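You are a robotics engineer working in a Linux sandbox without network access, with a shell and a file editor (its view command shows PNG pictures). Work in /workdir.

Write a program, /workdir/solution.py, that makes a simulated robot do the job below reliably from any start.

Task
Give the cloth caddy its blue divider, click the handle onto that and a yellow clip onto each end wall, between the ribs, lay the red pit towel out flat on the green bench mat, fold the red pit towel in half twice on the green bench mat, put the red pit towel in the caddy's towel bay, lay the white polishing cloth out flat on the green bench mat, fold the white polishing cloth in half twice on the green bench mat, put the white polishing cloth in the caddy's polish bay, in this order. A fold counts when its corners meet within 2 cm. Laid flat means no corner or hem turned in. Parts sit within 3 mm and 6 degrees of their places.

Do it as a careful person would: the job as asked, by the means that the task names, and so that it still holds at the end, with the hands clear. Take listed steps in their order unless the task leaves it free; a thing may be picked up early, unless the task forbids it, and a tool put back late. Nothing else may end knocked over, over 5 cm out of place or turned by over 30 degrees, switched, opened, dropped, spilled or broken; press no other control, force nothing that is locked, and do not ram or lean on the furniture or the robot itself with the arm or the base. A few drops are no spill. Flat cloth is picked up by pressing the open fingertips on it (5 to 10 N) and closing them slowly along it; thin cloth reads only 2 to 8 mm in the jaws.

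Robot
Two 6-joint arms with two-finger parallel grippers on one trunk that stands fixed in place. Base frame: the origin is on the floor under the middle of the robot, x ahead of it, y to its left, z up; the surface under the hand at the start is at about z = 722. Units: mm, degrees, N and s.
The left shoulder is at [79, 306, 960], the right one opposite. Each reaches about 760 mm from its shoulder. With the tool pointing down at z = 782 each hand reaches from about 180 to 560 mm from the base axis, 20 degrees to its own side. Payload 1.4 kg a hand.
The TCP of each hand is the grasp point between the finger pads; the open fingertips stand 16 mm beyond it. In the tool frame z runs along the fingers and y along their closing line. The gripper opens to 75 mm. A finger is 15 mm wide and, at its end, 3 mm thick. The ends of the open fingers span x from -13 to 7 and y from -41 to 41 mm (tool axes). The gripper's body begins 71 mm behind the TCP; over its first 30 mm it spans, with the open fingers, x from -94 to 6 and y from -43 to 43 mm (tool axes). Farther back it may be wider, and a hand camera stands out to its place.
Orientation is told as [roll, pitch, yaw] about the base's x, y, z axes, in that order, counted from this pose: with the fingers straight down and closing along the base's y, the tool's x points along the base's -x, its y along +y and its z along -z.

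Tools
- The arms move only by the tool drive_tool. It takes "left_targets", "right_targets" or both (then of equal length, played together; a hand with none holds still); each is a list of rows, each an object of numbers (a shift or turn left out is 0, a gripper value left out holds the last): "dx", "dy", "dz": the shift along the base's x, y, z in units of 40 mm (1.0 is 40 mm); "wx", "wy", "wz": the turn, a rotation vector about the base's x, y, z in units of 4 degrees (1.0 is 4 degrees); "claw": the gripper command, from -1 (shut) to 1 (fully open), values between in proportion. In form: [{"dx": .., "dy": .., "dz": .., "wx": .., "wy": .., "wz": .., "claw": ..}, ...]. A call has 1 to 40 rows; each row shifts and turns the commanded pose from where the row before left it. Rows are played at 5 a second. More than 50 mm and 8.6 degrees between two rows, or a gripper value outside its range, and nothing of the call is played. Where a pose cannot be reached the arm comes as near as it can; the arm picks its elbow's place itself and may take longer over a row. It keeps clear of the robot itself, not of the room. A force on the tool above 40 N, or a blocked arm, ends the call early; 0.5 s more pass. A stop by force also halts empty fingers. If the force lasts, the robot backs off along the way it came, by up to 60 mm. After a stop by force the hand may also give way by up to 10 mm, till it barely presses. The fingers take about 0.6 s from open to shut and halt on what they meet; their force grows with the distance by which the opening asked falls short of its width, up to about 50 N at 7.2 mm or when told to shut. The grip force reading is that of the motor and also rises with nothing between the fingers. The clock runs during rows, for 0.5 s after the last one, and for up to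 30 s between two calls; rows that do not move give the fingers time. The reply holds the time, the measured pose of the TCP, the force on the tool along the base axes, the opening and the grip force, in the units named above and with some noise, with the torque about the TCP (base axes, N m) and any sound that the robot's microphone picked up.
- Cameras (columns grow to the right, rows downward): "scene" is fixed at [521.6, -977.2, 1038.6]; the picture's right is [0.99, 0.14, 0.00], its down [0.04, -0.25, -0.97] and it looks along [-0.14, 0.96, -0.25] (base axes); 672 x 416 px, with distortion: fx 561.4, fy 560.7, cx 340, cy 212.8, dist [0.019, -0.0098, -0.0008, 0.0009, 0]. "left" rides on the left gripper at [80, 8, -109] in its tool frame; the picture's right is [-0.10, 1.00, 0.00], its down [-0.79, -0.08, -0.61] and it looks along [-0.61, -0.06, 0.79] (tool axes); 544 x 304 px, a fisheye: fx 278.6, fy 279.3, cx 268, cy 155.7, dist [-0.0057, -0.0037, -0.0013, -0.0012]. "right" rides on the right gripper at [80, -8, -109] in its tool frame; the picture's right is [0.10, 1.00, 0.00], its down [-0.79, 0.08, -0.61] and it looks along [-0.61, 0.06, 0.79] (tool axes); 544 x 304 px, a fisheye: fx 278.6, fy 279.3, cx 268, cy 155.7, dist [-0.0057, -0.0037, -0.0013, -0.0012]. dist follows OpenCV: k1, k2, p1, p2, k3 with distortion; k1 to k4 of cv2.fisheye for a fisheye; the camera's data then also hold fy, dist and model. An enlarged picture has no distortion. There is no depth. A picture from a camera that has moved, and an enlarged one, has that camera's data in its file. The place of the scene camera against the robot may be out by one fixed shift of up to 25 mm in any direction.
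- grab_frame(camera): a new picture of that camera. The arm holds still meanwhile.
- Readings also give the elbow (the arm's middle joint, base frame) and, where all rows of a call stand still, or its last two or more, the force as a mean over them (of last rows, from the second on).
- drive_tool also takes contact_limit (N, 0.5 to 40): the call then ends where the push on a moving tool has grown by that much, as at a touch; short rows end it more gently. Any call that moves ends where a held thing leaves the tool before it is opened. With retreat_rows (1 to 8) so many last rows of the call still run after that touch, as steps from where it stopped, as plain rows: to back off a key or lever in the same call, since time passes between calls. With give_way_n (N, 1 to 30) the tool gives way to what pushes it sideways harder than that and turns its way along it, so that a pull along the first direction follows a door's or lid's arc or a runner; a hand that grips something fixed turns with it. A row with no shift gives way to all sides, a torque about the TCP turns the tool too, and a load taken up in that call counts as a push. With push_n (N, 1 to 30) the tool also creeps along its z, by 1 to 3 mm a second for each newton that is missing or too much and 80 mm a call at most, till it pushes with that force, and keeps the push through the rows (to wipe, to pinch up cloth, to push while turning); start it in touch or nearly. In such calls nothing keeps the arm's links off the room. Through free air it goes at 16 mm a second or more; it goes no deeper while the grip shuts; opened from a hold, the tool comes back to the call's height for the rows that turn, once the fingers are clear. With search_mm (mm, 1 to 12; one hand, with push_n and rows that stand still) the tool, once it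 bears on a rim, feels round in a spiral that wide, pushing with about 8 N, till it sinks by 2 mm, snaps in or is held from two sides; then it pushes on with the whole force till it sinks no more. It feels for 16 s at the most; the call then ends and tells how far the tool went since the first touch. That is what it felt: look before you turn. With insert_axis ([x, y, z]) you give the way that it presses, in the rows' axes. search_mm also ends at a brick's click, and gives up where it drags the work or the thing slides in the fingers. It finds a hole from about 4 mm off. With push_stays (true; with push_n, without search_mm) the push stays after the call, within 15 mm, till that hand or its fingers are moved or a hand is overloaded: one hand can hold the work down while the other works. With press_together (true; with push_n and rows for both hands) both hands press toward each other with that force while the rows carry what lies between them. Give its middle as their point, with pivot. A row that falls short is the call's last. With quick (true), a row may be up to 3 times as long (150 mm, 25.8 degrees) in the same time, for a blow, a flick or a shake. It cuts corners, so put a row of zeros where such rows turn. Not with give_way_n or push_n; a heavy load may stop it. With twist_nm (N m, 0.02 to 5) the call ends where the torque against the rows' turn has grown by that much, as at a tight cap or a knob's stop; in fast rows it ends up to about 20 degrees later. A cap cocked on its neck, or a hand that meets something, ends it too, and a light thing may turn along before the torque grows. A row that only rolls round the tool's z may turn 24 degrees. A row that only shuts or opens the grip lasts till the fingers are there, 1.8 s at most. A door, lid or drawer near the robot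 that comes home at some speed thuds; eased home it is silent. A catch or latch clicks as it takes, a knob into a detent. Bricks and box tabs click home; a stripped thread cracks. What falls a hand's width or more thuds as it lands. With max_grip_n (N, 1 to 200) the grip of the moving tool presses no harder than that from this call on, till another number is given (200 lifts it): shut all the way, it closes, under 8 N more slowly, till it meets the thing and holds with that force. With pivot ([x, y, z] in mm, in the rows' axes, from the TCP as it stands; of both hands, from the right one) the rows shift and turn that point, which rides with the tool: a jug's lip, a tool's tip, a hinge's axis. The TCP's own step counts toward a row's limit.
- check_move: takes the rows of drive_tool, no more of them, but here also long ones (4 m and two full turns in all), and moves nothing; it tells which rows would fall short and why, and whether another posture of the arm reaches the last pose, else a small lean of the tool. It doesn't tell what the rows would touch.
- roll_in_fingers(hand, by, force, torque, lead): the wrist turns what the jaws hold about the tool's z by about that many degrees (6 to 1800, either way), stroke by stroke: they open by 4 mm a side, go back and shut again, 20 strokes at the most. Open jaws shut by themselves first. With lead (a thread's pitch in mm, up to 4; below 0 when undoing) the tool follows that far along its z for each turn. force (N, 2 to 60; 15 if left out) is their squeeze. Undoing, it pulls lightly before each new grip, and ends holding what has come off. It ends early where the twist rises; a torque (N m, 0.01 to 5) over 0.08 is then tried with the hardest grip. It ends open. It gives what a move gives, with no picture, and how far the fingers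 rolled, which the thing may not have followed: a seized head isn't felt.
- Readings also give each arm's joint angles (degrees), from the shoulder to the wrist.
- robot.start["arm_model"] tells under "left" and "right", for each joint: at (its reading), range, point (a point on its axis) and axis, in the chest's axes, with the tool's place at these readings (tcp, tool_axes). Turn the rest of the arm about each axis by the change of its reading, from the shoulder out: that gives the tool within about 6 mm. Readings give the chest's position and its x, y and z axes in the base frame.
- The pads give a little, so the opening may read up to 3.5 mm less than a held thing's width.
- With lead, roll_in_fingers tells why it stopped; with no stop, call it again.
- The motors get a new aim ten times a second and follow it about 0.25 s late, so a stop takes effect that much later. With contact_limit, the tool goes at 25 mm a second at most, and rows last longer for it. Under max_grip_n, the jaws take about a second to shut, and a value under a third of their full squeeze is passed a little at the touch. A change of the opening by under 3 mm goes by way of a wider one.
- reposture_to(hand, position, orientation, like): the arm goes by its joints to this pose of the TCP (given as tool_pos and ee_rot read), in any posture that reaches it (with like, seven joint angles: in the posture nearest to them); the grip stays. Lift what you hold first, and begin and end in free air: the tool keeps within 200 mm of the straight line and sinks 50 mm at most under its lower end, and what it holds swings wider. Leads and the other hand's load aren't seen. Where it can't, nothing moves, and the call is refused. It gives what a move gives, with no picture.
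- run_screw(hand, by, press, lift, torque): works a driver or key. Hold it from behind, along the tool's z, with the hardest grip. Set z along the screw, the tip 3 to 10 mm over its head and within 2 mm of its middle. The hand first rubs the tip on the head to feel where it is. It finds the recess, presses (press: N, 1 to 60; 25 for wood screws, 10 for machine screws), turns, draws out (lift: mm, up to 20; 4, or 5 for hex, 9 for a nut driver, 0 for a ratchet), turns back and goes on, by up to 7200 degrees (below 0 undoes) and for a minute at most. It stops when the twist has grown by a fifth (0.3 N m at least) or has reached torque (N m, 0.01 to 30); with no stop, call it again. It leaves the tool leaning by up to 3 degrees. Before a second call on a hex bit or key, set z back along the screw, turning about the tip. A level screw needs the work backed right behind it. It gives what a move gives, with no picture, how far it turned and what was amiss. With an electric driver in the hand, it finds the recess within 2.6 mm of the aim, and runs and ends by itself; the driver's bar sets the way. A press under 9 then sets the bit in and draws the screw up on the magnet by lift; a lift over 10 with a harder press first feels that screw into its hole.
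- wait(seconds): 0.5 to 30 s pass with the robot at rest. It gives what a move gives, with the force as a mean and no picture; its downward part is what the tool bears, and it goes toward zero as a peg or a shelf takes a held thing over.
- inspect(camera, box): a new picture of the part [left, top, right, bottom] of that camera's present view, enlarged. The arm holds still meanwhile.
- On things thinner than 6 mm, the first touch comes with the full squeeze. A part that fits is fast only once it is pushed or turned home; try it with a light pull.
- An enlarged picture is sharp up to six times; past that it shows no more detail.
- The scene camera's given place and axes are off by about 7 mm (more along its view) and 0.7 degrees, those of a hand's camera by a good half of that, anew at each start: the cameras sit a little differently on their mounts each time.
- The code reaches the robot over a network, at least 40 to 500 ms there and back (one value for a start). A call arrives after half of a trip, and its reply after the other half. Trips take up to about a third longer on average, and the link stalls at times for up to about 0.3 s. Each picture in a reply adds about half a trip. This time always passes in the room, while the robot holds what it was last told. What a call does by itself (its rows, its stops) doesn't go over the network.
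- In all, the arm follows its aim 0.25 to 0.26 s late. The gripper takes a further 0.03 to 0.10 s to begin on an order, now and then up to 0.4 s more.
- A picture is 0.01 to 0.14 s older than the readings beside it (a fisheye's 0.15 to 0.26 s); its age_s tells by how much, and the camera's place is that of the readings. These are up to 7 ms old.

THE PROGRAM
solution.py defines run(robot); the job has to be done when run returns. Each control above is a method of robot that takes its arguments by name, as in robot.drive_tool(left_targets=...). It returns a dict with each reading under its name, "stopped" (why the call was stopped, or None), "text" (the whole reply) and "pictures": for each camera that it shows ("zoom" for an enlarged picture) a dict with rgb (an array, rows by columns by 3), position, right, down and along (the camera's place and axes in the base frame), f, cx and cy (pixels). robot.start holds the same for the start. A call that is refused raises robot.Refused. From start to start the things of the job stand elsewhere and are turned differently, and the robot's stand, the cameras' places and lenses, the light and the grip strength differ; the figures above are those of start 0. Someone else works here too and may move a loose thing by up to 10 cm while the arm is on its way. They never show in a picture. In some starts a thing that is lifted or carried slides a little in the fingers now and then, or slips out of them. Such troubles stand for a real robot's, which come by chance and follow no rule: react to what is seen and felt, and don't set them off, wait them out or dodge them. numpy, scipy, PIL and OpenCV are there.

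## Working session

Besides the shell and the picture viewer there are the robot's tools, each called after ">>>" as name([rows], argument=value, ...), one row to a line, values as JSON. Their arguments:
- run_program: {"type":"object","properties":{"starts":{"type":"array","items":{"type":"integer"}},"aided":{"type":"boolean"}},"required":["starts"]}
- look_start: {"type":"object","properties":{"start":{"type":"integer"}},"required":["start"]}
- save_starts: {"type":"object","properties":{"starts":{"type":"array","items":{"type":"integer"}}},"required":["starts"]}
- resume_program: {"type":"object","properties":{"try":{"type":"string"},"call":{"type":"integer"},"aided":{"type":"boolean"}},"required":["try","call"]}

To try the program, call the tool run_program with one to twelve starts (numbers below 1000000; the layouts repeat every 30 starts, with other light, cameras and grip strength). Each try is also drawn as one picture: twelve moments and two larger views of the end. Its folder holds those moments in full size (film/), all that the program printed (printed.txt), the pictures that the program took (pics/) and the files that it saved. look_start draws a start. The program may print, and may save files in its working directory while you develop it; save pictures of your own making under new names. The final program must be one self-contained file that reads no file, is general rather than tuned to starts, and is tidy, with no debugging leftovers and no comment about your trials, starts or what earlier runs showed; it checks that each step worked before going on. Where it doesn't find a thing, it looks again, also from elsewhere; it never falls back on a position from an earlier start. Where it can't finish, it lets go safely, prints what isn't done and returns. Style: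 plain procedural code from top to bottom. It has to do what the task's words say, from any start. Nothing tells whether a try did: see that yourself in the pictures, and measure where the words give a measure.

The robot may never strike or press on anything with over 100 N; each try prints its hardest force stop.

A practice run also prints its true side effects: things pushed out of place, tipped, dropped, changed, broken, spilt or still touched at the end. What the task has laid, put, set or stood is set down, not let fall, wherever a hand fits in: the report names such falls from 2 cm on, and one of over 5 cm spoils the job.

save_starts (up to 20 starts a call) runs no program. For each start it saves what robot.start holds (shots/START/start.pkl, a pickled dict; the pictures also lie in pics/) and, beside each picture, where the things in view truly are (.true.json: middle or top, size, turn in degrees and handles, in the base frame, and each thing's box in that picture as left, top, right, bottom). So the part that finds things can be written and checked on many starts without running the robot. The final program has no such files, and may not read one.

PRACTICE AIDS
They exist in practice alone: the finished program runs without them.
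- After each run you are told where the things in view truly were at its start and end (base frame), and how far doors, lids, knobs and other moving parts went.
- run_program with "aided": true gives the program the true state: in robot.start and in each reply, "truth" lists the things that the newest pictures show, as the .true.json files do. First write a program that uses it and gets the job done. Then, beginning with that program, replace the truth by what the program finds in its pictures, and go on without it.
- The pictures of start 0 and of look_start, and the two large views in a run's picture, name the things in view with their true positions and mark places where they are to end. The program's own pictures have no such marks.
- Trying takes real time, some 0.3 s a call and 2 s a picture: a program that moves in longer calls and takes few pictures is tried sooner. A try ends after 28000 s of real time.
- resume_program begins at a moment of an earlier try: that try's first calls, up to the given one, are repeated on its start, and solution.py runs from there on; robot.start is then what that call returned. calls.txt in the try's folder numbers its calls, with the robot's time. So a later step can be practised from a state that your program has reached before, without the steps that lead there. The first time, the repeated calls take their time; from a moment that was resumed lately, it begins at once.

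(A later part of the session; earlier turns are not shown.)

```bash
cd /workdir && sed -n 521,1050p src/d_cloth.py
```

```text
             if length(left['point'] - right['point']) > 95 and abs(wrap(bearing(left['point'] - right['point']) - 110)) < 100]
    best, ways = (0.02, None), {}
    for merit, left, right in sorted(pairs, key=lambda pair: -pair[0]):
        if merit <= best[0]:
            break
        line, options = unit(left['point'] - right['point']), []
        for hand, tip in zip(SIDE, (left, right)):
            if (hand, tip['index']) not in ways:
                ways[hand, tip['index']] = tip_pinches(hand, shape, tip)
            options.append([])
            for pinch in ways[hand, tip['index']]:
                spin = wrap(bearing(-pinch['pose'][1][:, 0]) + 90 - bearing(line) - outward(hand, work_spot() + 115 * SIDE[hand] * NORTH))
                options[-1].append(dict(pinch, cost=pinch['cost'] + 4 * (pinch['pose'][1][:, 1] @ line) ** 2 + max(0, abs(spin) - 102) / 15))
        cost, pinches = best_pair(*options)
        merit *= np.exp(-max(0, cost - 4) / 14) if pinches else 0
        if merit > best[0]:
            best = merit, pinches
            note('pair', merit, cost, left['id'], right['id'])
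    return best[1]


def stretch(middle, rotations, width, most):
    """Draws the hands apart until the cloth between them is taut. Gives their distance then."""
    across = frame('mat')[1][:, 1]
    for _ in range(9):
        width = min(width + 26, most)
        carry_cloth({hand: (middle + SIDE[hand] * across * width / 2, rotations[hand]) for hand in SIDE}, 9)
        play()
        apart = length(tips('left') - tips('right'))
        if apart < width - 11 or width == most or not all(has_cloth(hand) for hand in SIDE):
            break
    return apart


def spread(cloth, shape, pinches):
    """Lifts the cloth by two tips, stretches it between the hands and lays it on the mat. Gives the side that was held, if it was a hem.

    Springy cloth is turned over, so that the pinched hem ends on top and flips open."""
    left, right = (pinch['tip'] for pinch in pinches)
    ahead, across = frame('mat')[1][:, 0], frame('mat')[1][:, 1]
    swing = yaw(bearing(across) - bearing(left - right))
    away = (swing @ (pinches[0]['inward'] + pinches[1]['inward']) @ ahead < -0.2) != cloth['springy']
    way = ahead if away else -ahead
    if not pinch_up(pinches):
        return None
    rotations = {pinch['hand']: swing @ pinch['pose'][1] for pinch in pinches}
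    width, slack = length(tips('left') - tips('right')), cloth['side'] - length(left - right)
    if shape['open'] > 0.7 and slack < 12:
        width += min(slack, 4)
    else:
        width, middle = max(120, width - 8), work_spot() - 30 * way + 280 * UP
        shift_hands(SIDE, np.clip(shape['middle'] - (left + right) / 2, -50, 50) * FLAT + 130 * UP)
        carry_cloth({hand: (middle + SIDE[hand] * across * width / 2, rotations[hand]) for hand in SIDE})
        width = stretch(middle, rotations, width, cloth['side'] + 30) - 2
    inset = np.mean([abs(swing @ (pinch['inner'] - pinch['tip']) @ ahead) for pinch in pinches])
    note('spread', width, inset, 'away', away, round(bearing(left - right)))
    if not all(has_cloth(hand) for hand in SIDE):
        put_back(list(SIDE))
        return None
    if width > cloth['side'] + 6:
        ends = {hand: (work_spot() + yaw(15) @ (SIDE[hand] * across * width / 2 - 60 * ahead) + 22 * UP, yaw(15) @ rotations[hand]) for hand in SIDE}
        if lay(ends, -yaw(15) @ ahead, 0.8 * cloth['side'], 30):
            drop_cloth(list(SIDE), 36, -12 * ahead)
        return None
    middle = on_mat(np.clip((430 if away else 412) - frame('mat')[0][0], -24, 24), 5, 20) + way * (cloth['side'] / 2 - inset - 10)
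    if not lay({hand: (middle + SIDE[hand] * across * width / 2, rotations[hand]) for hand in SIDE}, way, cloth['side'] - inset, 65):
        return None
    note_held('placed', pinches)
    drop_cloth(list(SIDE), 32, (50 if cloth['springy'] else 28) * way)
    return 1 + 2 * away if width > 205 else None


def wipes(hand, start, stroke):
    """The ways to press the shut fingertips on a point and draw them by a stroke, each with its cost."""
    found, shape, boxes = [], upper_hand(hand, 0), obstacles()
    for angle in outward(hand, start) + np.array([0, 45, 70, 90, 110, 135]):
        for touch in touches(hand, start - 2 * yaw(angle)[:, 0], start + 2 * yaw(angle)[:, 0]):
            cost, beyond = (strain(hand, shifted(touch['pose'], stroke + more * unit(stroke)), shape, boxes)[0] for more in (0, 22))
            if cost < 120:
                found.append(dict(touch, stroke=stroke, cost=touch['cost'] + cost / 30 + np.sqrt(beyond) / 5))
    return found


def choose_wipes(starts, strokes):
    """The wipes for one or two strokes. Where two hands don't fit, the strokes are shortened, or else one hand works in the middle."""
    left = int((starts[-1] - starts[0]) @ [-0.4, 1, 0] > 0)
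    for share in (1, 0.75, 0.55) if len(starts) == 2 else ():
        _, pair = best_pair(wipes('left', starts[left], share * strokes[left]), wipes('right', starts[1 - left], share * strokes[1 - left]))
        if pair:
            return pair
    hands = SIDE if local(frame('mat'), starts[0])[1] > MAT[1] / 2 else ['right']
    return sorted((touch for hand in hands for touch in wipes(hand, starts.mean(0), strokes.mean(0))), key=lambda touch: touch['cost'])[:1]


def draw_along(starts, strokes, force=3.5):
    """Presses on the cloth at one or two points and draws it by a stroke at each. A hand that sticks eases its pressure."""
    chosen = choose_wipes(np.array(starts), np.broadcast_to(strokes * FLAT, np.shape(starts)))
    strokes = {touch['hand']: touch['stroke'] for touch in chosen}
    note_wipe(chosen)
    if not chosen or not approach(chosen):
        return
    shift_hands(strokes, -11 * UP, 5, push=-force * UP)
    play()
    ends = {hand: tips(hand) + stroke + 0.7 * force * unit(stroke) for hand, stroke in strokes.items()}
    before = dict.fromkeys(strokes, np.inf)
    for attempt in range(10):
        rests, aims = {hand: (ends[hand] - tips(hand)) * FLAT for hand in strokes}, {}
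        note_stroke(attempt, rests, strokes)
        for hand, rest in rests.items():
            lag, left = (place(goal(hand), TIP) - tips(hand)) * FLAT, rest @ unit(strokes[hand])
            if left > 2 + 0.04 * length(strokes[hand]):
                ends[hand] += UP * (before[hand] - left < min(8, left / 2))
                before[hand], S['push'][hand] = left, force * (0.9 * unit(strokes[hand]) - UP)
                aims[hand] = at_height(tips(hand) + (lag + rest) * min(1, 52 / length(lag + rest)), ends[hand][2]), goal(hand)[1]
        if aims:
            carry_cloth(aims, 11)
        if not aims or not play():
            break
    for hand in strokes:
        relax(hand)
    shift_hands(strokes, 10 * UP)
    shift_hands(strokes, 40 * UP, 25)
    play()


def shortfalls(cloth, shape):
    """The open cloth's corners, and for each side its outward direction and by how much it may be turned in."""
    outline = shape['outline']
    corners = outermost(shape, four_sides(shape)[0])
    angle = wrap(cv2.minAreaRect(np.float32(outline[:, :2]))[2], 90)
    normals = np.array([yaw(angle + quarter)[:, 0] for quarter in (90, 180, 270, 0)])
    reaches, marks = outline @ normals.T, length(outline - corners[:, None]).argmin(1)
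    hems = [np.roll(reaches[:, side], -marks[side])[:(marks[(side + 1) % 4] - marks[side]) % len(outline) + 1] for side in range(4)]
    narrowness = np.maximum(0, cloth['side'] - 2 - reaches.max(0) - np.roll(reaches.max(0), 2))
    return corners, normals, reaches.max(0) - [hem.min() for hem in hems] + narrowness


def room_beyond(shape, way, overhang):
    """How far the cloth can be drawn along a way before its hem overhangs the mat by so much or leaves the hands' reach."""
    room = MAT[:2] @ np.abs(way[:2]) / 2 / np.abs(way[:2]).sum() + overhang - ((shape['outline'] - on_mat(0, 0)) @ way).max()
    return min(room, shape['outline'][:, 0].min() - 250) if way[0] < -0.7 else room


def pull_out(cloth, shape, side, least):
    """Draws the cloth by the corners of one side, at least so far and on toward the middle of the mat. That pulls ridges out."""
    corners = outermost(shape, four_sides(shape)[0])
    ends, others, way = corners[[side, (side + 1) % 4]], corners[[side - 1, side - 2]], frame('mat')[1] @ yaw(90 + 90 * side)[:, 0]
    starts = [pinch_point(shape, corner, np.zeros(3), 13) for corner in ends]
    if all(start is not None for start in starts):
        along, now = np.cross(UP, way), ends @ way
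        line = max(now.mean() + least, work_spot() @ way + cloth['side'] / 2, (others @ way).max() + cloth['side'] + 6)
        shifts = np.maximum(min(line, now.max() + room_beyond(shape, way, 14 if least else -2)) - now, 3)
        across = np.clip((work_spot() - ends.mean(0)) @ along, -shifts.min() / 3, shifts.min() / 3)
        slack = np.clip(cloth['side'] + 1 - length(ends[1] - ends[0]), 0, 24)
        draw_along(starts, np.outer(shifts, way) + np.outer([across - slack / 2, across + slack / 2], along))


def push_in(shape, side, gap, distance):
    """Draws the cloth inward from behind a hem. That unrolls the hem if it is tucked under, and leaves a ridge to be pulled out."""
    corners = outermost(shape, four_sides(shape)[0])
    ends, others = corners[[side, (side + 1) % 4]], corners[[side - 1, side - 2]]
    inward = unit((others - ends).sum(0))
    starts = (ends + (gap + 42) * unit(others - ends) + 20 * unit(ends[::-1] - ends)) * FLAT + MAT_TOP * UP
    draw_along(starts, distance * inward)


def roll_out(cloth, shape):
    """Draws a springy hem that lies folded back on top of the open cloth outward until it flips open. Tells whether there was one."""
    corners, stray = four_sides(shape)
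    if not cloth['springy'] or shape['open'] < 0.72 or stray > 24 or length((shape['middle'] - on_mat(0, 0)) * FLAT) > 80:
        return False
    corners = corners + 1.5 * cloth['layer'] * UP
    flaps = [np.array(top_edge(shape['view'], shape, cloth, corners[side], corners[(side + 1) % 4], 55))[:, [4, -5]]
             for side in np.flatnonzero(shortfalls(cloth, shape)[2] > 12)]
    folds, edges = max(flaps, key=lambda flap: length(flap[0] - flap[1]).sum(), default=np.zeros((2, 2, 3)))
    turned = length(folds - edges) > 17
    if turned.any():
        note('roll out', length(folds - edges))
        draw_along((0.35 * folds + 0.65 * edges)[turned], 1.5 * (folds - edges)[turned], 2.5)
    return turned.any()


def tidy(cloth, shape, suspicion):
    """Works on the side of the open cloth that seems most turned in, and suspects that side less afterwards."""
    _, normals, gaps = shortfalls(cloth, shape)
    side = np.argmax(gaps + suspicion)
    distance, suspicion[side] = np.clip(2 * gaps[side] + 14, 30, 80), -8
    room = room_beyond(shape, -normals[side], 14)
    note('tidy', gaps, side, distance, room)
    if room > 0.9 * distance:
        pull_out(cloth, shape, (side + 2) % 4, min(room, distance + 10))
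    else:
        push_in(shape, side, gaps[side], distance)
    shape = see_cloth(cloth, work_spot())
    if not lies_flat(cloth, shape):
        pull_out(cloth, shape, side, 0)
        shape = see_cloth(cloth, work_spot())
    return shape


def unevenness(cloth, shape):
    """How far the outline is from that of the flat cloth: up to 1 with no corner or hem turned in."""
    corners, stray = four_sides(shape)
    points = outermost(shape, corners)
    sharpness = [max([bend for bend, point in zip(bends(shape['outline'], 12), shape['outline']) if length(point - corner) < 6]) for corner in points]
    note('uneven', sides_of(points), length(points[:2] - points[2:]), np.array(sharpness))
    return max((1 - shape['open']) / 0.05, stray / 11, (cloth['side'] - sides_of(points).min()) / 12, (90 - min(sharpness)) / 28)


def on_the_mat(shape):
    return (np.abs(local(frame('mat'), shape['outline'])[:, :2]) < MAT[:2] / 2 + 5).all()


def lies_flat(cloth, shape, limit=1):
    return shape['open'] > 0.9 and on_the_mat(shape) and unevenness(cloth, shape) < limit


def nearly_flat(cloth, shape):
    """Whether the cloth lies open and about square on the mat, so that drawing it along may do the rest."""
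    if shape['open'] < 0.8 or length((shape['middle'] - on_mat(0, 0)) * FLAT) > 80:
        return False
    corners, normals, gaps = shortfalls(cloth, shape)
    return gaps.max() < 52 and abs(bearing(normals[3])) < 18 and four_sides(shape)[1] < 24


def misplacement(shape):
    """The side by which to draw the open cloth toward its working place, or None if it lies near enough."""
    x, y, _ = work_spot() - shape['middle']
    excess = np.array([y - 24, -x - 24, -y - 14, x - 30])
    return excess.argmax() if excess.max() > 0 else None


def lay_flat(cloth, shape):
    """Works on the cloth until it lies open and flat on the mat. Gives its map."""
    suspicion, tidied, stalled, before = np.zeros(4), 0, 0, 0
    for attempt in range(22):
        if lies_flat(cloth, shape, 1 + 0.08 * tidied):
            if misplacement(shape) is None:
                return shape
            pull_out(cloth, shape, misplacement(shape), 0)
            shape = see_cloth(cloth, work_spot())
            continue
        note_attempt(attempt, shape)
        if S['reply']['time_s'] > PATIENCE:
            raise RuntimeError('the job has taken too long')
        if tidied < 2 and roll_out(cloth, shape):
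            shape, tidied = see_cloth(cloth, work_spot()), tidied + 1
            continue
        if tidied < 3 and nearly_flat(cloth, shape):
            shape, tidied = tidy(cloth, shape, suspicion), tidied + 1
            continue
        stalled = stalled + 1 if shape['open'] < min(before + 0.06, 0.62) or abs(shape['open'] - before) < 0.005 else 0
        tidied, before, near = 0, shape['open'], work_spot()
        pinches = stalled < 2 and choose_corners(cloth, shape)
        if pinches:
            suspicion = 8.0 * (np.arange(4) == spread(cloth, shape, pinches))
        elif length(shape['middle'] - work_spot()) > 210:
            pull_in(cloth, shape)
            near, before = (2 * near + shape['middle']) / 3, 0
        else:
            drag_out(cloth, shape)
            before = 0
        shape = see_cloth(cloth, near)
    raise RuntimeError(f"the {cloth['name']} would not lie flat")


# ---------------------------------------------------------------- folding and stowing

def top_pinches(hand, point, jaws, inward):
    """The ways to pinch up a ridge at a point, with the jaws closing about along a line. A leaning hand reaches in farther."""
    found = []
    for off in range(-20, 21, 10):
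        half = yaw(off) @ jaws * 28
        for touch in touches(hand, point - half, point + half):
            shift = 8 * touch['pose'][1][:, 2] * FLAT
            found.append(dict(touch, pose=shifted(touch['pose'], shift), balls=touch['balls'] + shift + 1.2 * half,
                              cost=touch['cost'] + (off / 12) ** 2, inward=inward, shift=0))
    return found


def edge_point(shape, point, inward):
    """Where a line through a point enters the cloth's outline."""
    edge = shape['outline'][np.abs((shape['outline'] - point) @ np.cross(inward, UP)) < 32]
    return point + inward * np.percentile((edge - point) @ inward, 25) if len(edge) else point


def first_fold(cloth, shape, middle, way):
    """Pinches up both ends of the open cloth's middle line, lifts till the halves hang together, and lays them down along a way.

    Tells whether the hands got hold of it."""
    corners = outermost(shape, four_sides(shape)[0])
    ends = np.array([corners[0] + corners[1], corners[2] + corners[3]]) / 2
    line, options = unit(ends[0] - ends[1]), []
    ahead, swing = np.cross(line, UP), yaw(wrap(bearing(way) + 90 - bearing(line), 180))
    for hand, end, beyond, inset in zip(SIDE, ends, cloth['aim'], (9, 11)):
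        inward = -SIDE[hand] * line
        point = at_height(edge_point(shape, end + beyond * ahead, inward) + inset * inward, MAT_TOP + cloth['layer'])
        options.append(top_pinches(hand, point, ahead, inward))
    pinches = best_pair(*options)[1]
    if not pinches or not pinch_up(pinches, True):
        return False
    half, drop = length(tips('left') - tips('right')) / 2 + 0.5, cloth['side'] / 2 - pinches[0]['gap'] / 2 + 4
    lead = middle + way * (drop - cloth['side'] / 4) + (8 + 2 * cloth['layer']) * UP
    shift_hands(SIDE, (drop - 10) * UP, 22)
    if lay({pinch['hand']: (lead + SIDE[pinch['hand']] * half * swing @ line, swing @ pinch['pose'][1]) for pinch in pinches}, way, drop + 3, 60):
        note_held('placed', pinches)
        drop_cloth(list(SIDE), 22 + 2 * cloth['layer'], 30 * way)
    return True


def square_up(cloth, middle, ahead):
    """Draws the top hem of the once folded cloth onto the bottom one. Gives the map and both hems, or None if their corners won't meet."""
    for attempt in range(5):
        shape = see_cloth(cloth, middle + 30 * ahead, 2)
        if not 0.44 < shape['open'] < 0.66 or four_sides(shape, ahead)[1] > 40 or sides_of(four_sides(shape, ahead)[0])[3] < 220:
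            return None
        top, bottom = hems(look_closer(shape, shape['middle'] + 45 * ahead, 160), shape, cloth, ahead)
        note_hems(cloth, top, bottom, shape)
        along = unit(top[1] - top[0])
        out = np.cross(along, UP)
        strokes = (bottom - top) * FLAT - np.dot(cloth['skew'], [out, along])
        if length(strokes).max() < 8.5 + 2 * attempt and length(bottom - top).max() < 17:
            return shape, top, bottom
        if attempt < 4:
            back, astray = strokes @ out < -4, length(strokes) > min(7, length(strokes).max() - 1)
            starts = top + np.outer([14, -14], along) - np.outer(np.where(back, 80, 16), out) + 0.5 * cloth['layer'] * UP
            strokes = strokes + 3 * unit(strokes) if cloth['springy'] else strokes * (1 - 0.3 * back[:, None])
            draw_along(starts[astray], strokes[astray], 1.8)
    return None


def edge_pinches(hand, point, inward, style):
    """The ways to pinch up all layers at a point of the outline: one fingertip stands on the mat, the other on the cloth."""
    outer, inner = at_height(point - 6 * inward, MAT_TOP), at_height(point + style['depth'] * inward, MAT_TOP + style['rise'])
    return [dict(touch, inward=inward, **style) for touch in touches(hand, inner, outer)]


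def comb(cloth, end, way):
    """Sweeps the open fingertips just over folded cloth toward a point of its loose end, which lays over what still stands up."""
    start, half = at_height(end - 60 * way, MAT_TOP + 4 * cloth['layer'] + 8), 36 * np.cross(UP, way)
    touch = cheapest(cloth, touches('right', start - half, start + half))
    plan('right', raised(touch['pose'], 45), touch['gap'])
    hover('right', touch['pose'], 14)
    play()
    dip('right', tips('right')[2] - start[2], 2)
    shift_hands(['right'], 62 * way, 10)
    shift_hands(['right'], 50 * UP, 25)
    play()


def fold_over(cloth, shape, way):
    """Pinches up both layers at one end of the strip and carries them over to the other end. Tells whether it got that far."""
    corners, _ = four_sides(shape, way)
    moving, staying, along = unit(corners[1] - corners[2]), unit(corners[0] - corners[3]), cloth['fold']['along']
    start, target = edge_point(shape, corners[2] + along * moving, way), edge_point(shape, corners[3] + (along - 6 + cloth['layer']) * staying, -way)
    way = unit(target - start)
    twist = np.clip(wrap(bearing(staying) - bearing(moving - 2 * (moving @ way) * way)), -8, 8)
    pinch = cheapest(cloth, edge_pinches('right', start, way, cloth['fold']))
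    if not pinch_up([pinch], True):
        return False
    start = at_height(tips('right'), MAT_TOP + 6)
    end = at_height(target - cloth['bite'] * way, MAT_TOP + 22 + 2 * cloth['layer'])
    for angle in np.radians([30, 60, 90, 120, 150, 180]):
        share = (1 - np.cos(angle)) / 2
        carry_cloth({'right': (start + share * (end - start) + 0.37 * length(end - start) * np.sin(angle) * UP,
                               yaw(twist * share) @ turn(np.cross(UP, way) * 50 * share) @ upright(pinch['pose'][1]))}, 20)
    if not carried(['right']):
        return False
    note_held('placed', [pinch], tips('right') - end)
    drop_cloth(['right'], away=40 * way)
    note_stack(cloth, 'fold')
    if not cloth['springy']:
        comb(cloth, target - (along - 54) * staying, way)
    return True


def widest(points):
    return length(points[..., None, :] - points[..., None, :, :]).max(axis=(-1, -2))


def drawn(cloth, stack, strokes):
    """Where the four corners of a stack, from the bottom up, come to lie after strokes on its top: the lower layers follow in part."""
    follows = [0, 0.6, 0.9, 1] if cloth['springy'] else np.clip(length(strokes)[..., None] / 45, [0, 0.1, 0.2, 1], [0, 0.1, 0.8, 1])
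    return stack + np.array(follows)[..., None] * strokes[..., None, :]


def close_up(cloth, way, below):
    """Draws the flap of the twice folded cloth over the two corners below it. Gives the map and how far apart the four corners lie."""
    inward, strokes, stack = np.cross(UP, way), ground(np.zeros(3), 50, 2).reshape(-1, 3), None
    strokes = strokes[strokes @ way > (-7 if cloth['springy'] else -50)]
    for attempt in range(4):
        shape = see_cloth(cloth, at_height(below[0] + 56 * (inward - way), MAT_TOP), 4)
        corners, stray = four_sides(shape, way)
        if not 0.22 < shape['open'] < 0.33 or stray > 16:
            return shape, np.inf
        view = look_closer(shape, (corners[3] + shape['middle']) / 2, 95)
        top, end, side = loose_corners(view, shape, cloth, way) * FLAT
        if edge_crosses(view, cloth, at_height(top + 38 * (inward - way), MAT_TOP + 4 * cloth['layer'])):
            return shape, np.inf
        below = below if stack is None else drawn(cloth, stack, top - stack[3])[:2]
        third = end if ((end - below) @ way).min() > 3 else top + np.clip((end - top) @ way, 0, 6 + 2 * cloth['layer']) * way
        stack, gap = np.array([*below, third, top]), widest(np.array([*below, top, end, side]))
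        stroke = strokes[np.argmin(widest(drawn(cloth, stack, strokes)) + 0.12 * length(strokes))]
        note_stack(cloth, 'seen', shape, np.r_[stack, [end, side]], gap, stroke)
        if gap < 15 + attempt or attempt == 3 or widest(drawn(cloth, stack, stroke)) > widest(stack) - 3:
            break
        start = top + 34 * inward - (26 if stroke @ way > -4 else 60) * way
        draw_along([at_height(start, MAT_TOP + 3.5 * cloth['layer'])], stroke + 2 * cloth['springy'] * unit(stroke), 1.5)
    return shape, gap


def fold_twice(cloth, shape):
    """Folds the flat cloth in half twice. Gives its map and how far apart its corners lie then."""
    away, way = frame('mat')[1][:, 0], -frame('mat')[1][:, 1]
    middle = on_mat(np.clip(410 - frame('mat')[0][0], -60, 25), 8)
    note_fold(cloth)
    for _ in range(2) if first_fold(cloth, shape, middle, away) else ():
        strip = square_up(cloth, middle, -away)
        if not strip:
            break
        shape, top, bottom = strip
        note_stack(cloth, 'strip')
        if fold_over(cloth, shape, way):
            return close_up(cloth, way, np.array([bottom[1] - 0.8 * cloth['layer'] * way, top[1] - (2 + cloth['layer'] / 2) * way]) * FLAT)
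    return see_cloth(cloth, middle), np.inf


def lay_and_fold(cloth):
    """Lays the cloth flat and folds it, afresh until its corners meet. Gives its map."""
    shape = see_cloth(cloth, on_mat(70, -250))
    for limit in (18.5, 19, 19, 20, 20, 22):
        shape, gap = fold_twice(cloth, lay_flat(cloth, shape))
        if gap < limit:
            print(f"The {cloth['name']} is folded; its corners measure {gap:.0f} mm apart, give or take 5.")
            return shape
        if shape['open'] < 0.7:
            drag_out(cloth, shape, on_mat(-120, -160))
            shape = see_cloth(cloth, work_spot())
    raise RuntimeError(f"the corners of the {cloth['name']} would not meet")


def stow(cloth, shape, way, bay):
    """Pinches up the folded cloth by its loose edges and lays it into its bay. Way: from the last fold to the loose edges."""
    corners = four_sides(shape, way)[0][cloth['lift'].get('order', [0, 1, 2, 3])]
    middle, options, thickness = corners.mean(0), [], 4 * cloth['layer']
    inward = unit(corners[1] + corners[2] - corners[0] - corners[3])
    for hand in SIDE:
        found = edge_pinches(hand, edge_point(shape, corners[3] + cloth['lift']['along'] * unit(corners[0] - corners[3]), inward), inward, cloth['lift'])
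        for side in (1, -1):
            for pinch in sorted((pinch for pinch in found if pinch['side'] == side), key=lambda pinch: pinch['cost'])[:4:3]:
                for quarter in (0, 90, -90, 180):
                    swing = yaw(quarter + wrap(bearing(frame('caddy')[1][:, 0]) - bearing(corners[0] - corners[1]), 90))
                    end = bay + swing @ ((pinch['inner'] - middle) * FLAT) + (12 + 0.5 * cloth['lift'].get('high', 0) + 0.7 * thickness) * UP, swing @ pinch['pose'][1]
                    if length(turn_vector(leaning(hand, *end)[1] @ end[1].T)) < 50:
                        poses, cost = roomy({hand: end}, 50, False)
                        cost += length(turn_vector(end[1].T @ poses[hand][1]) * [1, 1, 2]) / 3
                        options.append((cost + abs(quarter) / 30 + 3 * pinch['cost'], pinch, end, -swing @ inward))
    if not options:
        raise RuntimeError(f"the folded {cloth['name']} lies out of reach")
    cost, pinch, (point, rotation), onward = min(options, key=lambda option: option[0])
    if not pinch_up([pinch]):
        return
    hand = pinch['hand']
    drop = ((corners - tips(hand)) @ inward).max()
    point, top = point + np.clip((pinch['inner'] - tips(hand)) @ inward, -5, 12) * onward, TABLE + drop + 110
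    note('stow', cost, hand, onward, drop)
    shift_hands([hand], 0.8 * drop * UP + 0.3 * drop * inward, 20)
    shift_hands([hand], (top - place(goal(hand), TIP)[2]) * UP)
    carry_cloth({hand: (at_height(point - onward * (drop - 25), top), rotation)}, 28)
    if not carried([hand]):
        return
    for back, height, step in ((drop - 25, drop + 40, 20), (drop + 6, drop + 12, 14), (drop - 30, drop - 16, 14), (-6, 0, 14)):
        carry_cloth({hand: (at_height(point - onward * back, max(FLOOR + height, point[2])), rotation)}, step)
    play()
    smooth_out(pinch, onward, FLOOR + 6 + cloth['lift'].get('high', 0) + 0.5 * thickness, 0, cloth['lift'].get('share', 0.25))


def see_bay(cloth):
    """Looks into the cloth's bay. Gives the share of its floor that the cloth covers, and the points of its rim that the cloth hangs over."""
    park('right')
    travel('left', sight_pose('left', bay_of(cloth), 290, slant=0.1), 75)
    stagger()
    view = look('left')
    loosen('caddy', 3)
    locate(view, 20, least=0.35)
    bay, axes = bay_of(cloth), frame('caddy')[1]
    shows = tint(view, cloth['colour']) > 0
    if cloth['colour'] == 'white':  # it is warmer and brighter than the caddy
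        rgb = cv2.blur(view['rgb'], (5, 5))
        looks = np.dstack([(rgb[..., 0] - rgb[..., 2]) / (rgb.mean(2) + 10), rgb.mean(2)])
        caddy = looks[shows & cover(view, place(frame('caddy'), box_corners([170, 178, 44], [-BAY[cloth['bay']], 0, TABLE + 22])))]
        shows &= (looks > np.median(caddy, 0) * [1, 1.1] + [0.05, 0]).all(2)
    shows = cv2.morphologyEx(np.float32(shows), cv2.MORPH_OPEN, np.ones((9, 9)))
    grid = ground(np.zeros(3), 92, 4) @ axes.T
    beyond = np.abs(grid @ axes).max(2)
    rim = (bay + (RIM - FLOOR) * UP + grid)[beyond > 90]
    note_bay(view, shows, rim)
    return np.nanmean(sample(shows, project(view, bay + 3 * cloth['layer'] * UP + grid))[beyond < 82]), rim[sample(shows, project(view, rim[None]))[0] > 0.5]


def bay_of(cloth):
    return place(frame('caddy'), [BAY[cloth['bay']], 0, FLOOR])


def settle(cloth):
    """Draws the stowed cloth off the rim of its bay, where it hangs over that. Tells whether it lies in the bay."""
    for attempt in range(4):
        share, over = see_bay(cloth)
        note('bay', share, len(over))
        if share < 0.15 or len(over) < 4 or attempt == 3:
            break
        inward = unit((bay_of(cloth) - over.mean(0)) * FLAT)
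        draw_along([bay_of(cloth) - 20 * inward + 3.5 * cloth['layer'] * UP], 32 * inward, 3)
    if share >= 0.15 and len(over) > 30:
        raise RuntimeError(f"the {cloth['name']} hangs out of its bay")
    return share >= 0.15


def put_away(cloth):
    """Lays a cloth out, folds it and puts it into its bay. If it doesn't get there, begins again."""
    for _ in range(3):
        stow(cloth, lay_and_fold(cloth), -frame('mat')[1][:, 1], bay_of(cloth))
        note_stack(cloth, 'stowed')
        if settle(cloth):
            return
    raise RuntimeError(f"the {cloth['name']} could not be put into its bay")


# ---------------------------------------------------------------- the job
```

```bash
cd /workdir && cat src/e16.py src/dbg.py src/y_begin.py src/z_run.py build.sh
```

```text
LIMIT=3350
FULL=(269,150,198,205)
class Late(Exception): pass
def late(t):
    if time.time()-T0>t or S['reply']['time_s']>t*.55: raise Late()
def draw(n,shape):
    late(2950 if START in FULL else 2800);log('--- op',n,S['reply']['time_s'])
def trial(cloth):
    S['cloth']=cloth;shape=see_cloth(cloth,on_mat(70,-250));w=-frame('mat')[1][:,1];ch=lambda *a:a[RNG.integers(len(a))]
    for round_ in range(6):
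        shape=lay_flat(cloth,shape);log('FLAT');late(2950)
        cloth['fold'].update(along=ch(46,56),shift=ch(1,1.3));cloth['bite']=47+5*(cloth['fold']['shift']>1)
        shape,gap=fold_twice(cloth,shape);log('GAP',float(gap))
        for n in range(5):
            if not MOCK and not(shape['open']<.33 and gaps_now(cloth,2)<(42 if n==0 else 32)): break
            late(3200);real=time.time()-T0>2600 and n>0 or time.time()-T0>3000 or MOCK and n==3
            fold=RNG.random()<.3
            cloth['lift']=dict(along=ch(30,60) if fold else ch(20,32),depth=ch(28,40,54),rise=ch(3,6),shift=ch(1,1.5),force=ch(5,8),high=ch(0,12),share=ch(.25,.8),order=[1,0,3,2] if fold else [0,1,2,3])
            log('===== stow',S['reply']['time_s'],list(cloth['lift'].values())[:-1],int(fold),int(real));note_stack(cloth,'before')
            if real:
                cloth['bay']='towel';stow(cloth,shape,w,bay_of(cloth));note_stack(cloth,'stowed');log('SETTLE',settle(cloth));note_stack(cloth,'settled');return
            b=on_mat(np.clip(410-frame('mat')[0][0],-60,25),-40,0);stow(cloth,shape,w,b);shape=see_cloth(cloth,b,4);note_stack(cloth,'stowed');log('VIRTUAL',(shape['middle']-b)[:2],(shape['outline']-b).min(0)[:2],(shape['outline']-b).max(0)[:2])
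        late(2600);log('===== unfold',S['reply']['time_s'])
        if shape['open']<.7: drag_out(cloth,shape,on_mat(-120,-160));shape=see_cloth(cloth,work_spot())
def main(robot):
    begin(robot);survey();V.update(draw=draw)
    try:
        if START in FULL:
            try:
                clear_way();change_to('right');calibrate_on('right', 'caddy', [(190, -20, 40)], False)
                for h,n,e in(('right','divider',0),('left','handle',0),('left','clip',-1),('left','clip',1)):
                    log('=====',n,e,S['reply']['time_s']);mount(h,n,e)
            except RuntimeError: note_trouble();S['held']={};S['queue']={h:[] for h in SIDE}
            log('===== assembled',S['reply']['time_s']);S['squeeze']=22
            for cloth in (TOWEL,POLISHER): put_away(cloth);note_stack(cloth,'settled');log('===== done',S['reply']['time_s'])
            for h in SIDE: park(h);play()
        else:
            S['squeeze']=22;S['holder']=((on_mat(190,75,30),np.eye(3)),np.array([30.,180,64]))
            S['fitted']=[((np.array([0,0,746.]),yaw(90)),PLATE),((np.array([0,0,777.]),yaw(90)),TAB),((np.array([0,0,788.]),yaw(90)),SIZE['handle'])]
            trial(POLISHER)
    except Late: log('LATE')
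import pickle, time, os, threading, traceback, sys
cv2.setNumThreads(1)
np.set_printoptions(suppress=True,linewidth=200,precision=1,floatmode='fixed')
V={};LOG=[];VIEWS=[];TRUTH={};T0=time.time()
START=int(os.getcwd().split('start')[-1].split('_')[0])
def log(*a):
    with open('log.txt','a') as f: print(len(LOG),*[round(x,2) if isinstance(x,float) else {k:round(float(y),2) for k,y in x.items()} if isinstance(x,dict) else x for x in a],file=f)
class Spy:
    def __init__(s,robot): s.r=robot;s.start=robot.start;s.Refused=robot.Refused;s.note(robot.start)
    def note(s,r):
        for n in {t['name'] for t in r.get('truth',[])}: TRUTH[n]=[t for t in r['truth'] if t['name']==n]
    def __getattr__(s,name):
        def f(**k):
            t=time.time();r=getattr(s.r,name)(**k);s.note(r)
            d={a:b for a,b in r.items() if a!='pictures'}
            who='>'.join(x.name for x in traceback.extract_stack()[:-1] if x.name in globals() and x.name not in('run','main','play','look'))
            LOG.append((name,k,d,dict(S['command']),who,time.time()-t,{h:goal(h) for h in SIDE},S['calibration'].copy()))
            if 'left_tool_pos' in r:
                x=[l for l in r['text'].split('\n') if l and not l.startswith(('left_','right_','chest','time','left joints','right joints','stops so'))]
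                if x and not all('mean' in l for l in x): log('TEXT',who,x)
            return r
        return f
def note(*a): log(*a)
NAMES={'clip':'yellow label clip','handle':'carrying handle','divider':'blue divider'}
def true_part(name,near):
    c=TRUTH['cloth caddy'][0];C=(np.array(c['centre'])*FLAT,yaw(c['yaw']+90))
    t=min(TRUTH[NAMES[name]],key=lambda t:length(local(C,t['centre'])-near))
    return local(C,t['centre']),t['yaw']-c['yaw']-90,t.get('tilt')
def note_part(views,name,pose,share):
    for v in views: v.setdefault('parts',[]).append((name,pose))
    q=compose(invert(frame('caddy')),pose);x=[q[0]]
    if NAMES[name] in TRUTH: p,a,t=true_part(name,q[0]);x=['err',q[0]-p,wrap(bearing(q[1][:,0])-a,180),'tilt',t,np.degrees(np.arccos(min(1,q[1][2,2])))]
    log('fit',name,share,*x)
def note_truth(what,name,seat,felt):
    x=[]
    if NAMES[name] in TRUTH: p,a,t=true_part(name,seat[0]);x=['true',p-seat[0],wrap(a-90,180),t]
    log(what,name,'felt',felt,*x)
def note_carries(cs):
    for c in cs: log('carry',c['hand'],c['name'],'cost',c['cost'],'w',c['width'],'tilt',np.degrees(np.arcsin(-c['grip'][1][2,0])),place(c['grip'],TIP),c['target'][0])
_look=look
def look(hand,box=AHEAD):
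    v=_look(hand,box);v['call']=len(LOG);v['who']=LOG[-1][4];v['gap']=opening(hand);v['tools']={h:tool(h) for h in SIDE}
    flush();VIEWS.append(v);return v
def flush():
    for i,v in enumerate(VIEWS):
        if 'rgb' in v and i<len(VIEWS)-2: VIEWS[i]={a:b for a,b in v.items() if a not in('rgb','hidden')}
    if VIEWS: VIEWS[-1].setdefault('cal',S['calibration'].copy())
def dump():
    flush();pickle.dump((LOG,[{a:b for a,b in v.items() if a not in('rgb','hidden')} for v in VIEWS],{k:v for k,v in S.items() if k not in('robot','reply')}),open('log.pkl','wb'))
def run(robot):
    def dog(): log('WATCHDOG'); dump(); os._exit(3)
    t=threading.Timer(LIMIT,dog); t.daemon=True; t.start()
    try: main(Spy(robot))
    except Exception: log('EXC',traceback.format_exc()[-700:])
    finally: log('END sim',S['reply']['time_s'],'real',time.time()-T0,'cpu',time.process_time()); dump(); t.cancel()
def offset(): return frame('mat')[0]-np.array(TRUTH['green bench mat'][0]['top'])*FLAT if 'green bench mat' in TRUTH else frame('caddy')[0]-np.array(TRUTH['cloth caddy'][0]['centre'])*FLAT
def own(cloth): return np.array(TRUTH[cloth['name']][0]['own_corners'])+offset()
def note_cloth(cloth,what):
    S['robot'].grab_frame(camera='scene');log_cloth(cloth,what)
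def log_cloth(cloth,what):
    t=TRUTH[cloth['name']][0];c=own(cloth)
    log(what,'open',t['lies_open'],'top',t['top_z'],'own',(c-on_mat(0,0)).round().astype(int).tolist(),'d',[int(length((c[i]-c[j])*FLAT)) for i,j in((0,1),(1,2),(2,3),(3,0),(0,2),(1,3))])
def note_shape(cloth,shape):
    S['cloth']=cloth;c,s=four_sides(shape);shape['view']['cloth']=dict(cloth,own=own(cloth),outline=shape['outline'],truth=TRUTH[cloth['name']][0]);shape['view']['pinches']=S['pinched']=[]
    log('SHAPE',shape['open'],shape['whole'],'stray',float(s),sides_of(c));log_cloth(cloth,'  true')
RNG=np.random.default_rng(START)
def rel(p): return (np.array(p)-on_mat(0,0)).round().astype(int).tolist()
def note_pressed(*a): pass
def note_scene(): S['robot'].grab_frame(camera='scene')
def note_pinch(what,ps):
    if what=='shut': S['pinched']+=[(p['inner'],p['outer']) for p in ps]
    for p in ps:
        h=p['hand'];o=unit((p['outer']-p['inner'])*FLAT);d=tips(h)-p['inner']
        if what=='shut': log(what,h,'open',opening(h),'tilt',round(np.degrees(np.arccos(min(1,-p['pose'][1][2,2])))),'dir',round(bearing(o)),'off',np.array([d@o,np.cross(o,d)[2],tips(h)[2]-724]),'Fz',S['reply'][h+'_wrist_force'][2],S['reply'][h+'_grasp_force'])
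    if what!='shut': log(what,[opening(p['hand']) for p in ps],rel(own(S['cloth'])))
def note_held(what,ps,*a): log(what,[(rel(tips(p['hand'])),opening(p['hand'])) for p in ps],'own',rel(own(S['cloth'])),*a)
def note_tips(cloth,ts):
    c=own(cloth)
    for t in ts:
        d=length((c-t['point'])*FLAT);t['id']=int(d.argmin()) if d.min()<24 else -1
    log('tips',[(t['id'],round(float(t['likeness']),1)) for t in ts])
def note_pair(a,b):
    return V.get('oracle',0)*((a['id']>=0)+(b['id']>=0)+2*(min(a['id'],b['id'])>=0 and (a['id']-b['id'])%2)-1)
def note_style(p,line):
    o=unit(p['outer']-p['inner']);w={'along':line,'across':np.cross(line,UP),'diag':p['inward'],'trans':np.cross(p['inward'],UP)}[V['style']]
    return 5*(1-(o@w)**2)
def note_attempt(n,shape):
    if 'draw' in V: V['draw'](n,shape)
def restore(robot,run,call):
    L,_,st=pickle.load(open(f'/workdir/runs/{run}/log.pkl','rb'));S.clear();S.update(st);e=L[call-1]
    k=max(i for i in range(call) if 'left_tool_pos' in L[i][2])
    for x in L[:call]: robot.note(x[2])
    S.update(robot=robot,reply=L[k][2],command=dict(e[3]),calibration=e[7].copy(),queue={h:[] for h in SIDE},pinched=[],held={})
    S['reply']=robot.wait(seconds=0.5)
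    for h in SIDE:
        c=S['command'][h];forget_command(h);S['command'][h]=c;S['claw'][h]=opening(h)
def oc(cloth): return np.array(TRUTH[cloth['name']][0]['own_corners'])
def note_wipe(ps):
    S['pinched']+=[(p['inner'],p['inner']+p['stroke']) for p in ps];log('wipe',[(p['hand'][0],rel(p['inner'])[:2],p['stroke'][:2].round().tolist(),round(np.degrees(np.arccos(min(1,-p['pose'][1][2,2]))))) for p in ps])
def gaps_now(cloth,n):
    c=oc(cloth);d=length((c[:,None]-c)*FLAT)
    return d.max() if n==2 else min(max(d[0,1],d[2,3]),max(d[1,2],d[3,0]))
def note_stroke(n,rests,strokes): log('  rest',n,*[np.array([rests[h]@unit(strokes[h]),np.cross(unit(strokes[h]),rests[h])[2],tips(h)[2]-724]) for h in rests])
MOCK='mock' in os.getcwd()
def note_trouble(): log('TROUBLE',traceback.format_exc()[-600:])
def note_bay(view,shows,rim): view['bay']=(np.packbits(shows>0),rim,own(S['cloth']))
def note_fold(cloth):
    V['T']=list(np.argsort(own(cloth)[:,0])[:2]);log('===== fold',cloth['colour'],S['reply']['time_s'],cloth['aim'])
def note_hems(cloth,top,bot,shape):
    u=unit((top[1]-top[0])*FLAT);B=np.c_[np.cross(u,UP),u];o=own(cloth);est=(bot-top)@B
    T=sorted(V['T'],key=lambda i:o[i]@u);Bo=sorted(set(range(4))-set(T),key=lambda i:o[i]@u);V['order']=[Bo[1],T[1],T[0],Bo[0]]
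    if MOCK: V['mockn']=V.get('mockn',0)+1;top[:]=bot-np.outer([[25,12],[-15,5],[0,0]][(V['mockn']-1)%3],B[:,0])
    log('HEMS est',*est,'true',*((o[Bo]-o[T])@B))
def note_stack(cloth,what,shape=None,points=None,gap=0,stroke=None):
    w=-frame('mat')[1][:,1];o=own(cloth)[V['order']];B=np.c_[w,np.cross(w,UP)];f=lambda P:''.join('(%d,%d)'%tuple(p) for p in (np.reshape(P,(-1,3))@B).round());x=[]
    if what=='strip': log('===== fold2',S['reply']['time_s'],cloth['bite'],list(cloth['fold'].values()));return
    if shape: shape['view']['cloth']['order']=list(V['order']);x=['est %d'%gap,f(points-o[0]),'stroke',f(stroke)]
    log('STACK',what,'gap',round(gaps_now(cloth,2)),f(o[1:]-o[0]),'z',(o[:,2]-724).round().astype(int),TRUTH[cloth['name']][0]['lies_open'],*x)
if MOCK:
    _plan=plan
    def plan(hand,pose=None,claw=None,step=35,rows=None,push=None): _plan(hand,pose,claw,step,rows,None if S['held'] else push)
def begin(robot):
    S.clear()
    S.update(robot=robot, reply=robot.start, command={}, goal={}, lead={}, trim={}, push={}, fitted=[], aside=[], held={}, snaps=0, squeeze=200, adrift=set(),
             queue={hand: [] for hand in SIDE}, calibration=np.r_[ARM_GUESS, ARM_GUESS, np.zeros(6)],
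             covariance=np.diag(np.r_[ARM_SPREAD, ARM_SPREAD, np.ones(6)] ** 2))
    S['claw'] = {hand: opening(hand) for hand in SIDE}
    S['mount'] = {hand: compose(invert(reading(hand)), picture_pose(robot.start['pictures'][hand])) for hand in SIDE}
    S['lens'] = {key: robot.start['pictures']['right'][key] for key in ('f', 'cx', 'cy')}
    for hand in SIDE:
        forget_command(hand)


def let_everything_go():
    """Sets down on the mat whatever the hands still hold, and takes them clear."""
    S['queue'] = {hand: [] for hand in SIDE}
    for hand in SIDE:
        relax(hand)
    play()
    for carry in list(S['held'].values()):
        set_down(dict(carry, target=(on_mat(0, 80, carry['size'][2] / 2), carry['target'][1])))
    holding = [hand for hand in SIDE if has_cloth(hand)]
    if holding:
        put_back(holding)
    for hand in SIDE:
        park(hand)
        play()


def run(robot):
    begin(robot)
    undone = ['fit the divider', 'fit the handle', 'fit the near clip', 'fit the far clip']
    undone += [f"lay out, fold and stow the {cloth['name']}" for cloth in (TOWEL, POLISHER)]
    try:
        survey()
        clear_way()
        change_to('right')
        calibrate_on('right', 'caddy', [(190, -20, 40)], False)
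        for hand, name, end in (('right', 'divider', 0), ('left', 'handle', 0), ('left', 'clip', -1), ('left', 'clip', 1)):
            mount(hand, name, end)
            note('===== mounted', name, S['reply']['time_s'])
            undone.pop(0)
        S['squeeze'] = 22
        for cloth in (TOWEL, POLISHER):
            put_away(cloth)
            undone.pop(0)
        print('The caddy is assembled and both cloths are in their bays.')
    except (RuntimeError, ValueError, IndexError, cv2.error, robot.Refused) as trouble:
        note_trouble()
        print(f"Stopped: {trouble}. Not done: {', '.join(undone)}.")
    let_everything_go()
#!/bin/bash
# ./build.sh e3  -> experiment ; ./build.sh -> final
cd /workdir/src
if [ -n "$1" ]; then cat [a-d]_*.py y_*.py dbg.py $1.py > ../solution.py; else cat [a-d]_*.py y_*.py z_*.py > ../solution.py; fi
```

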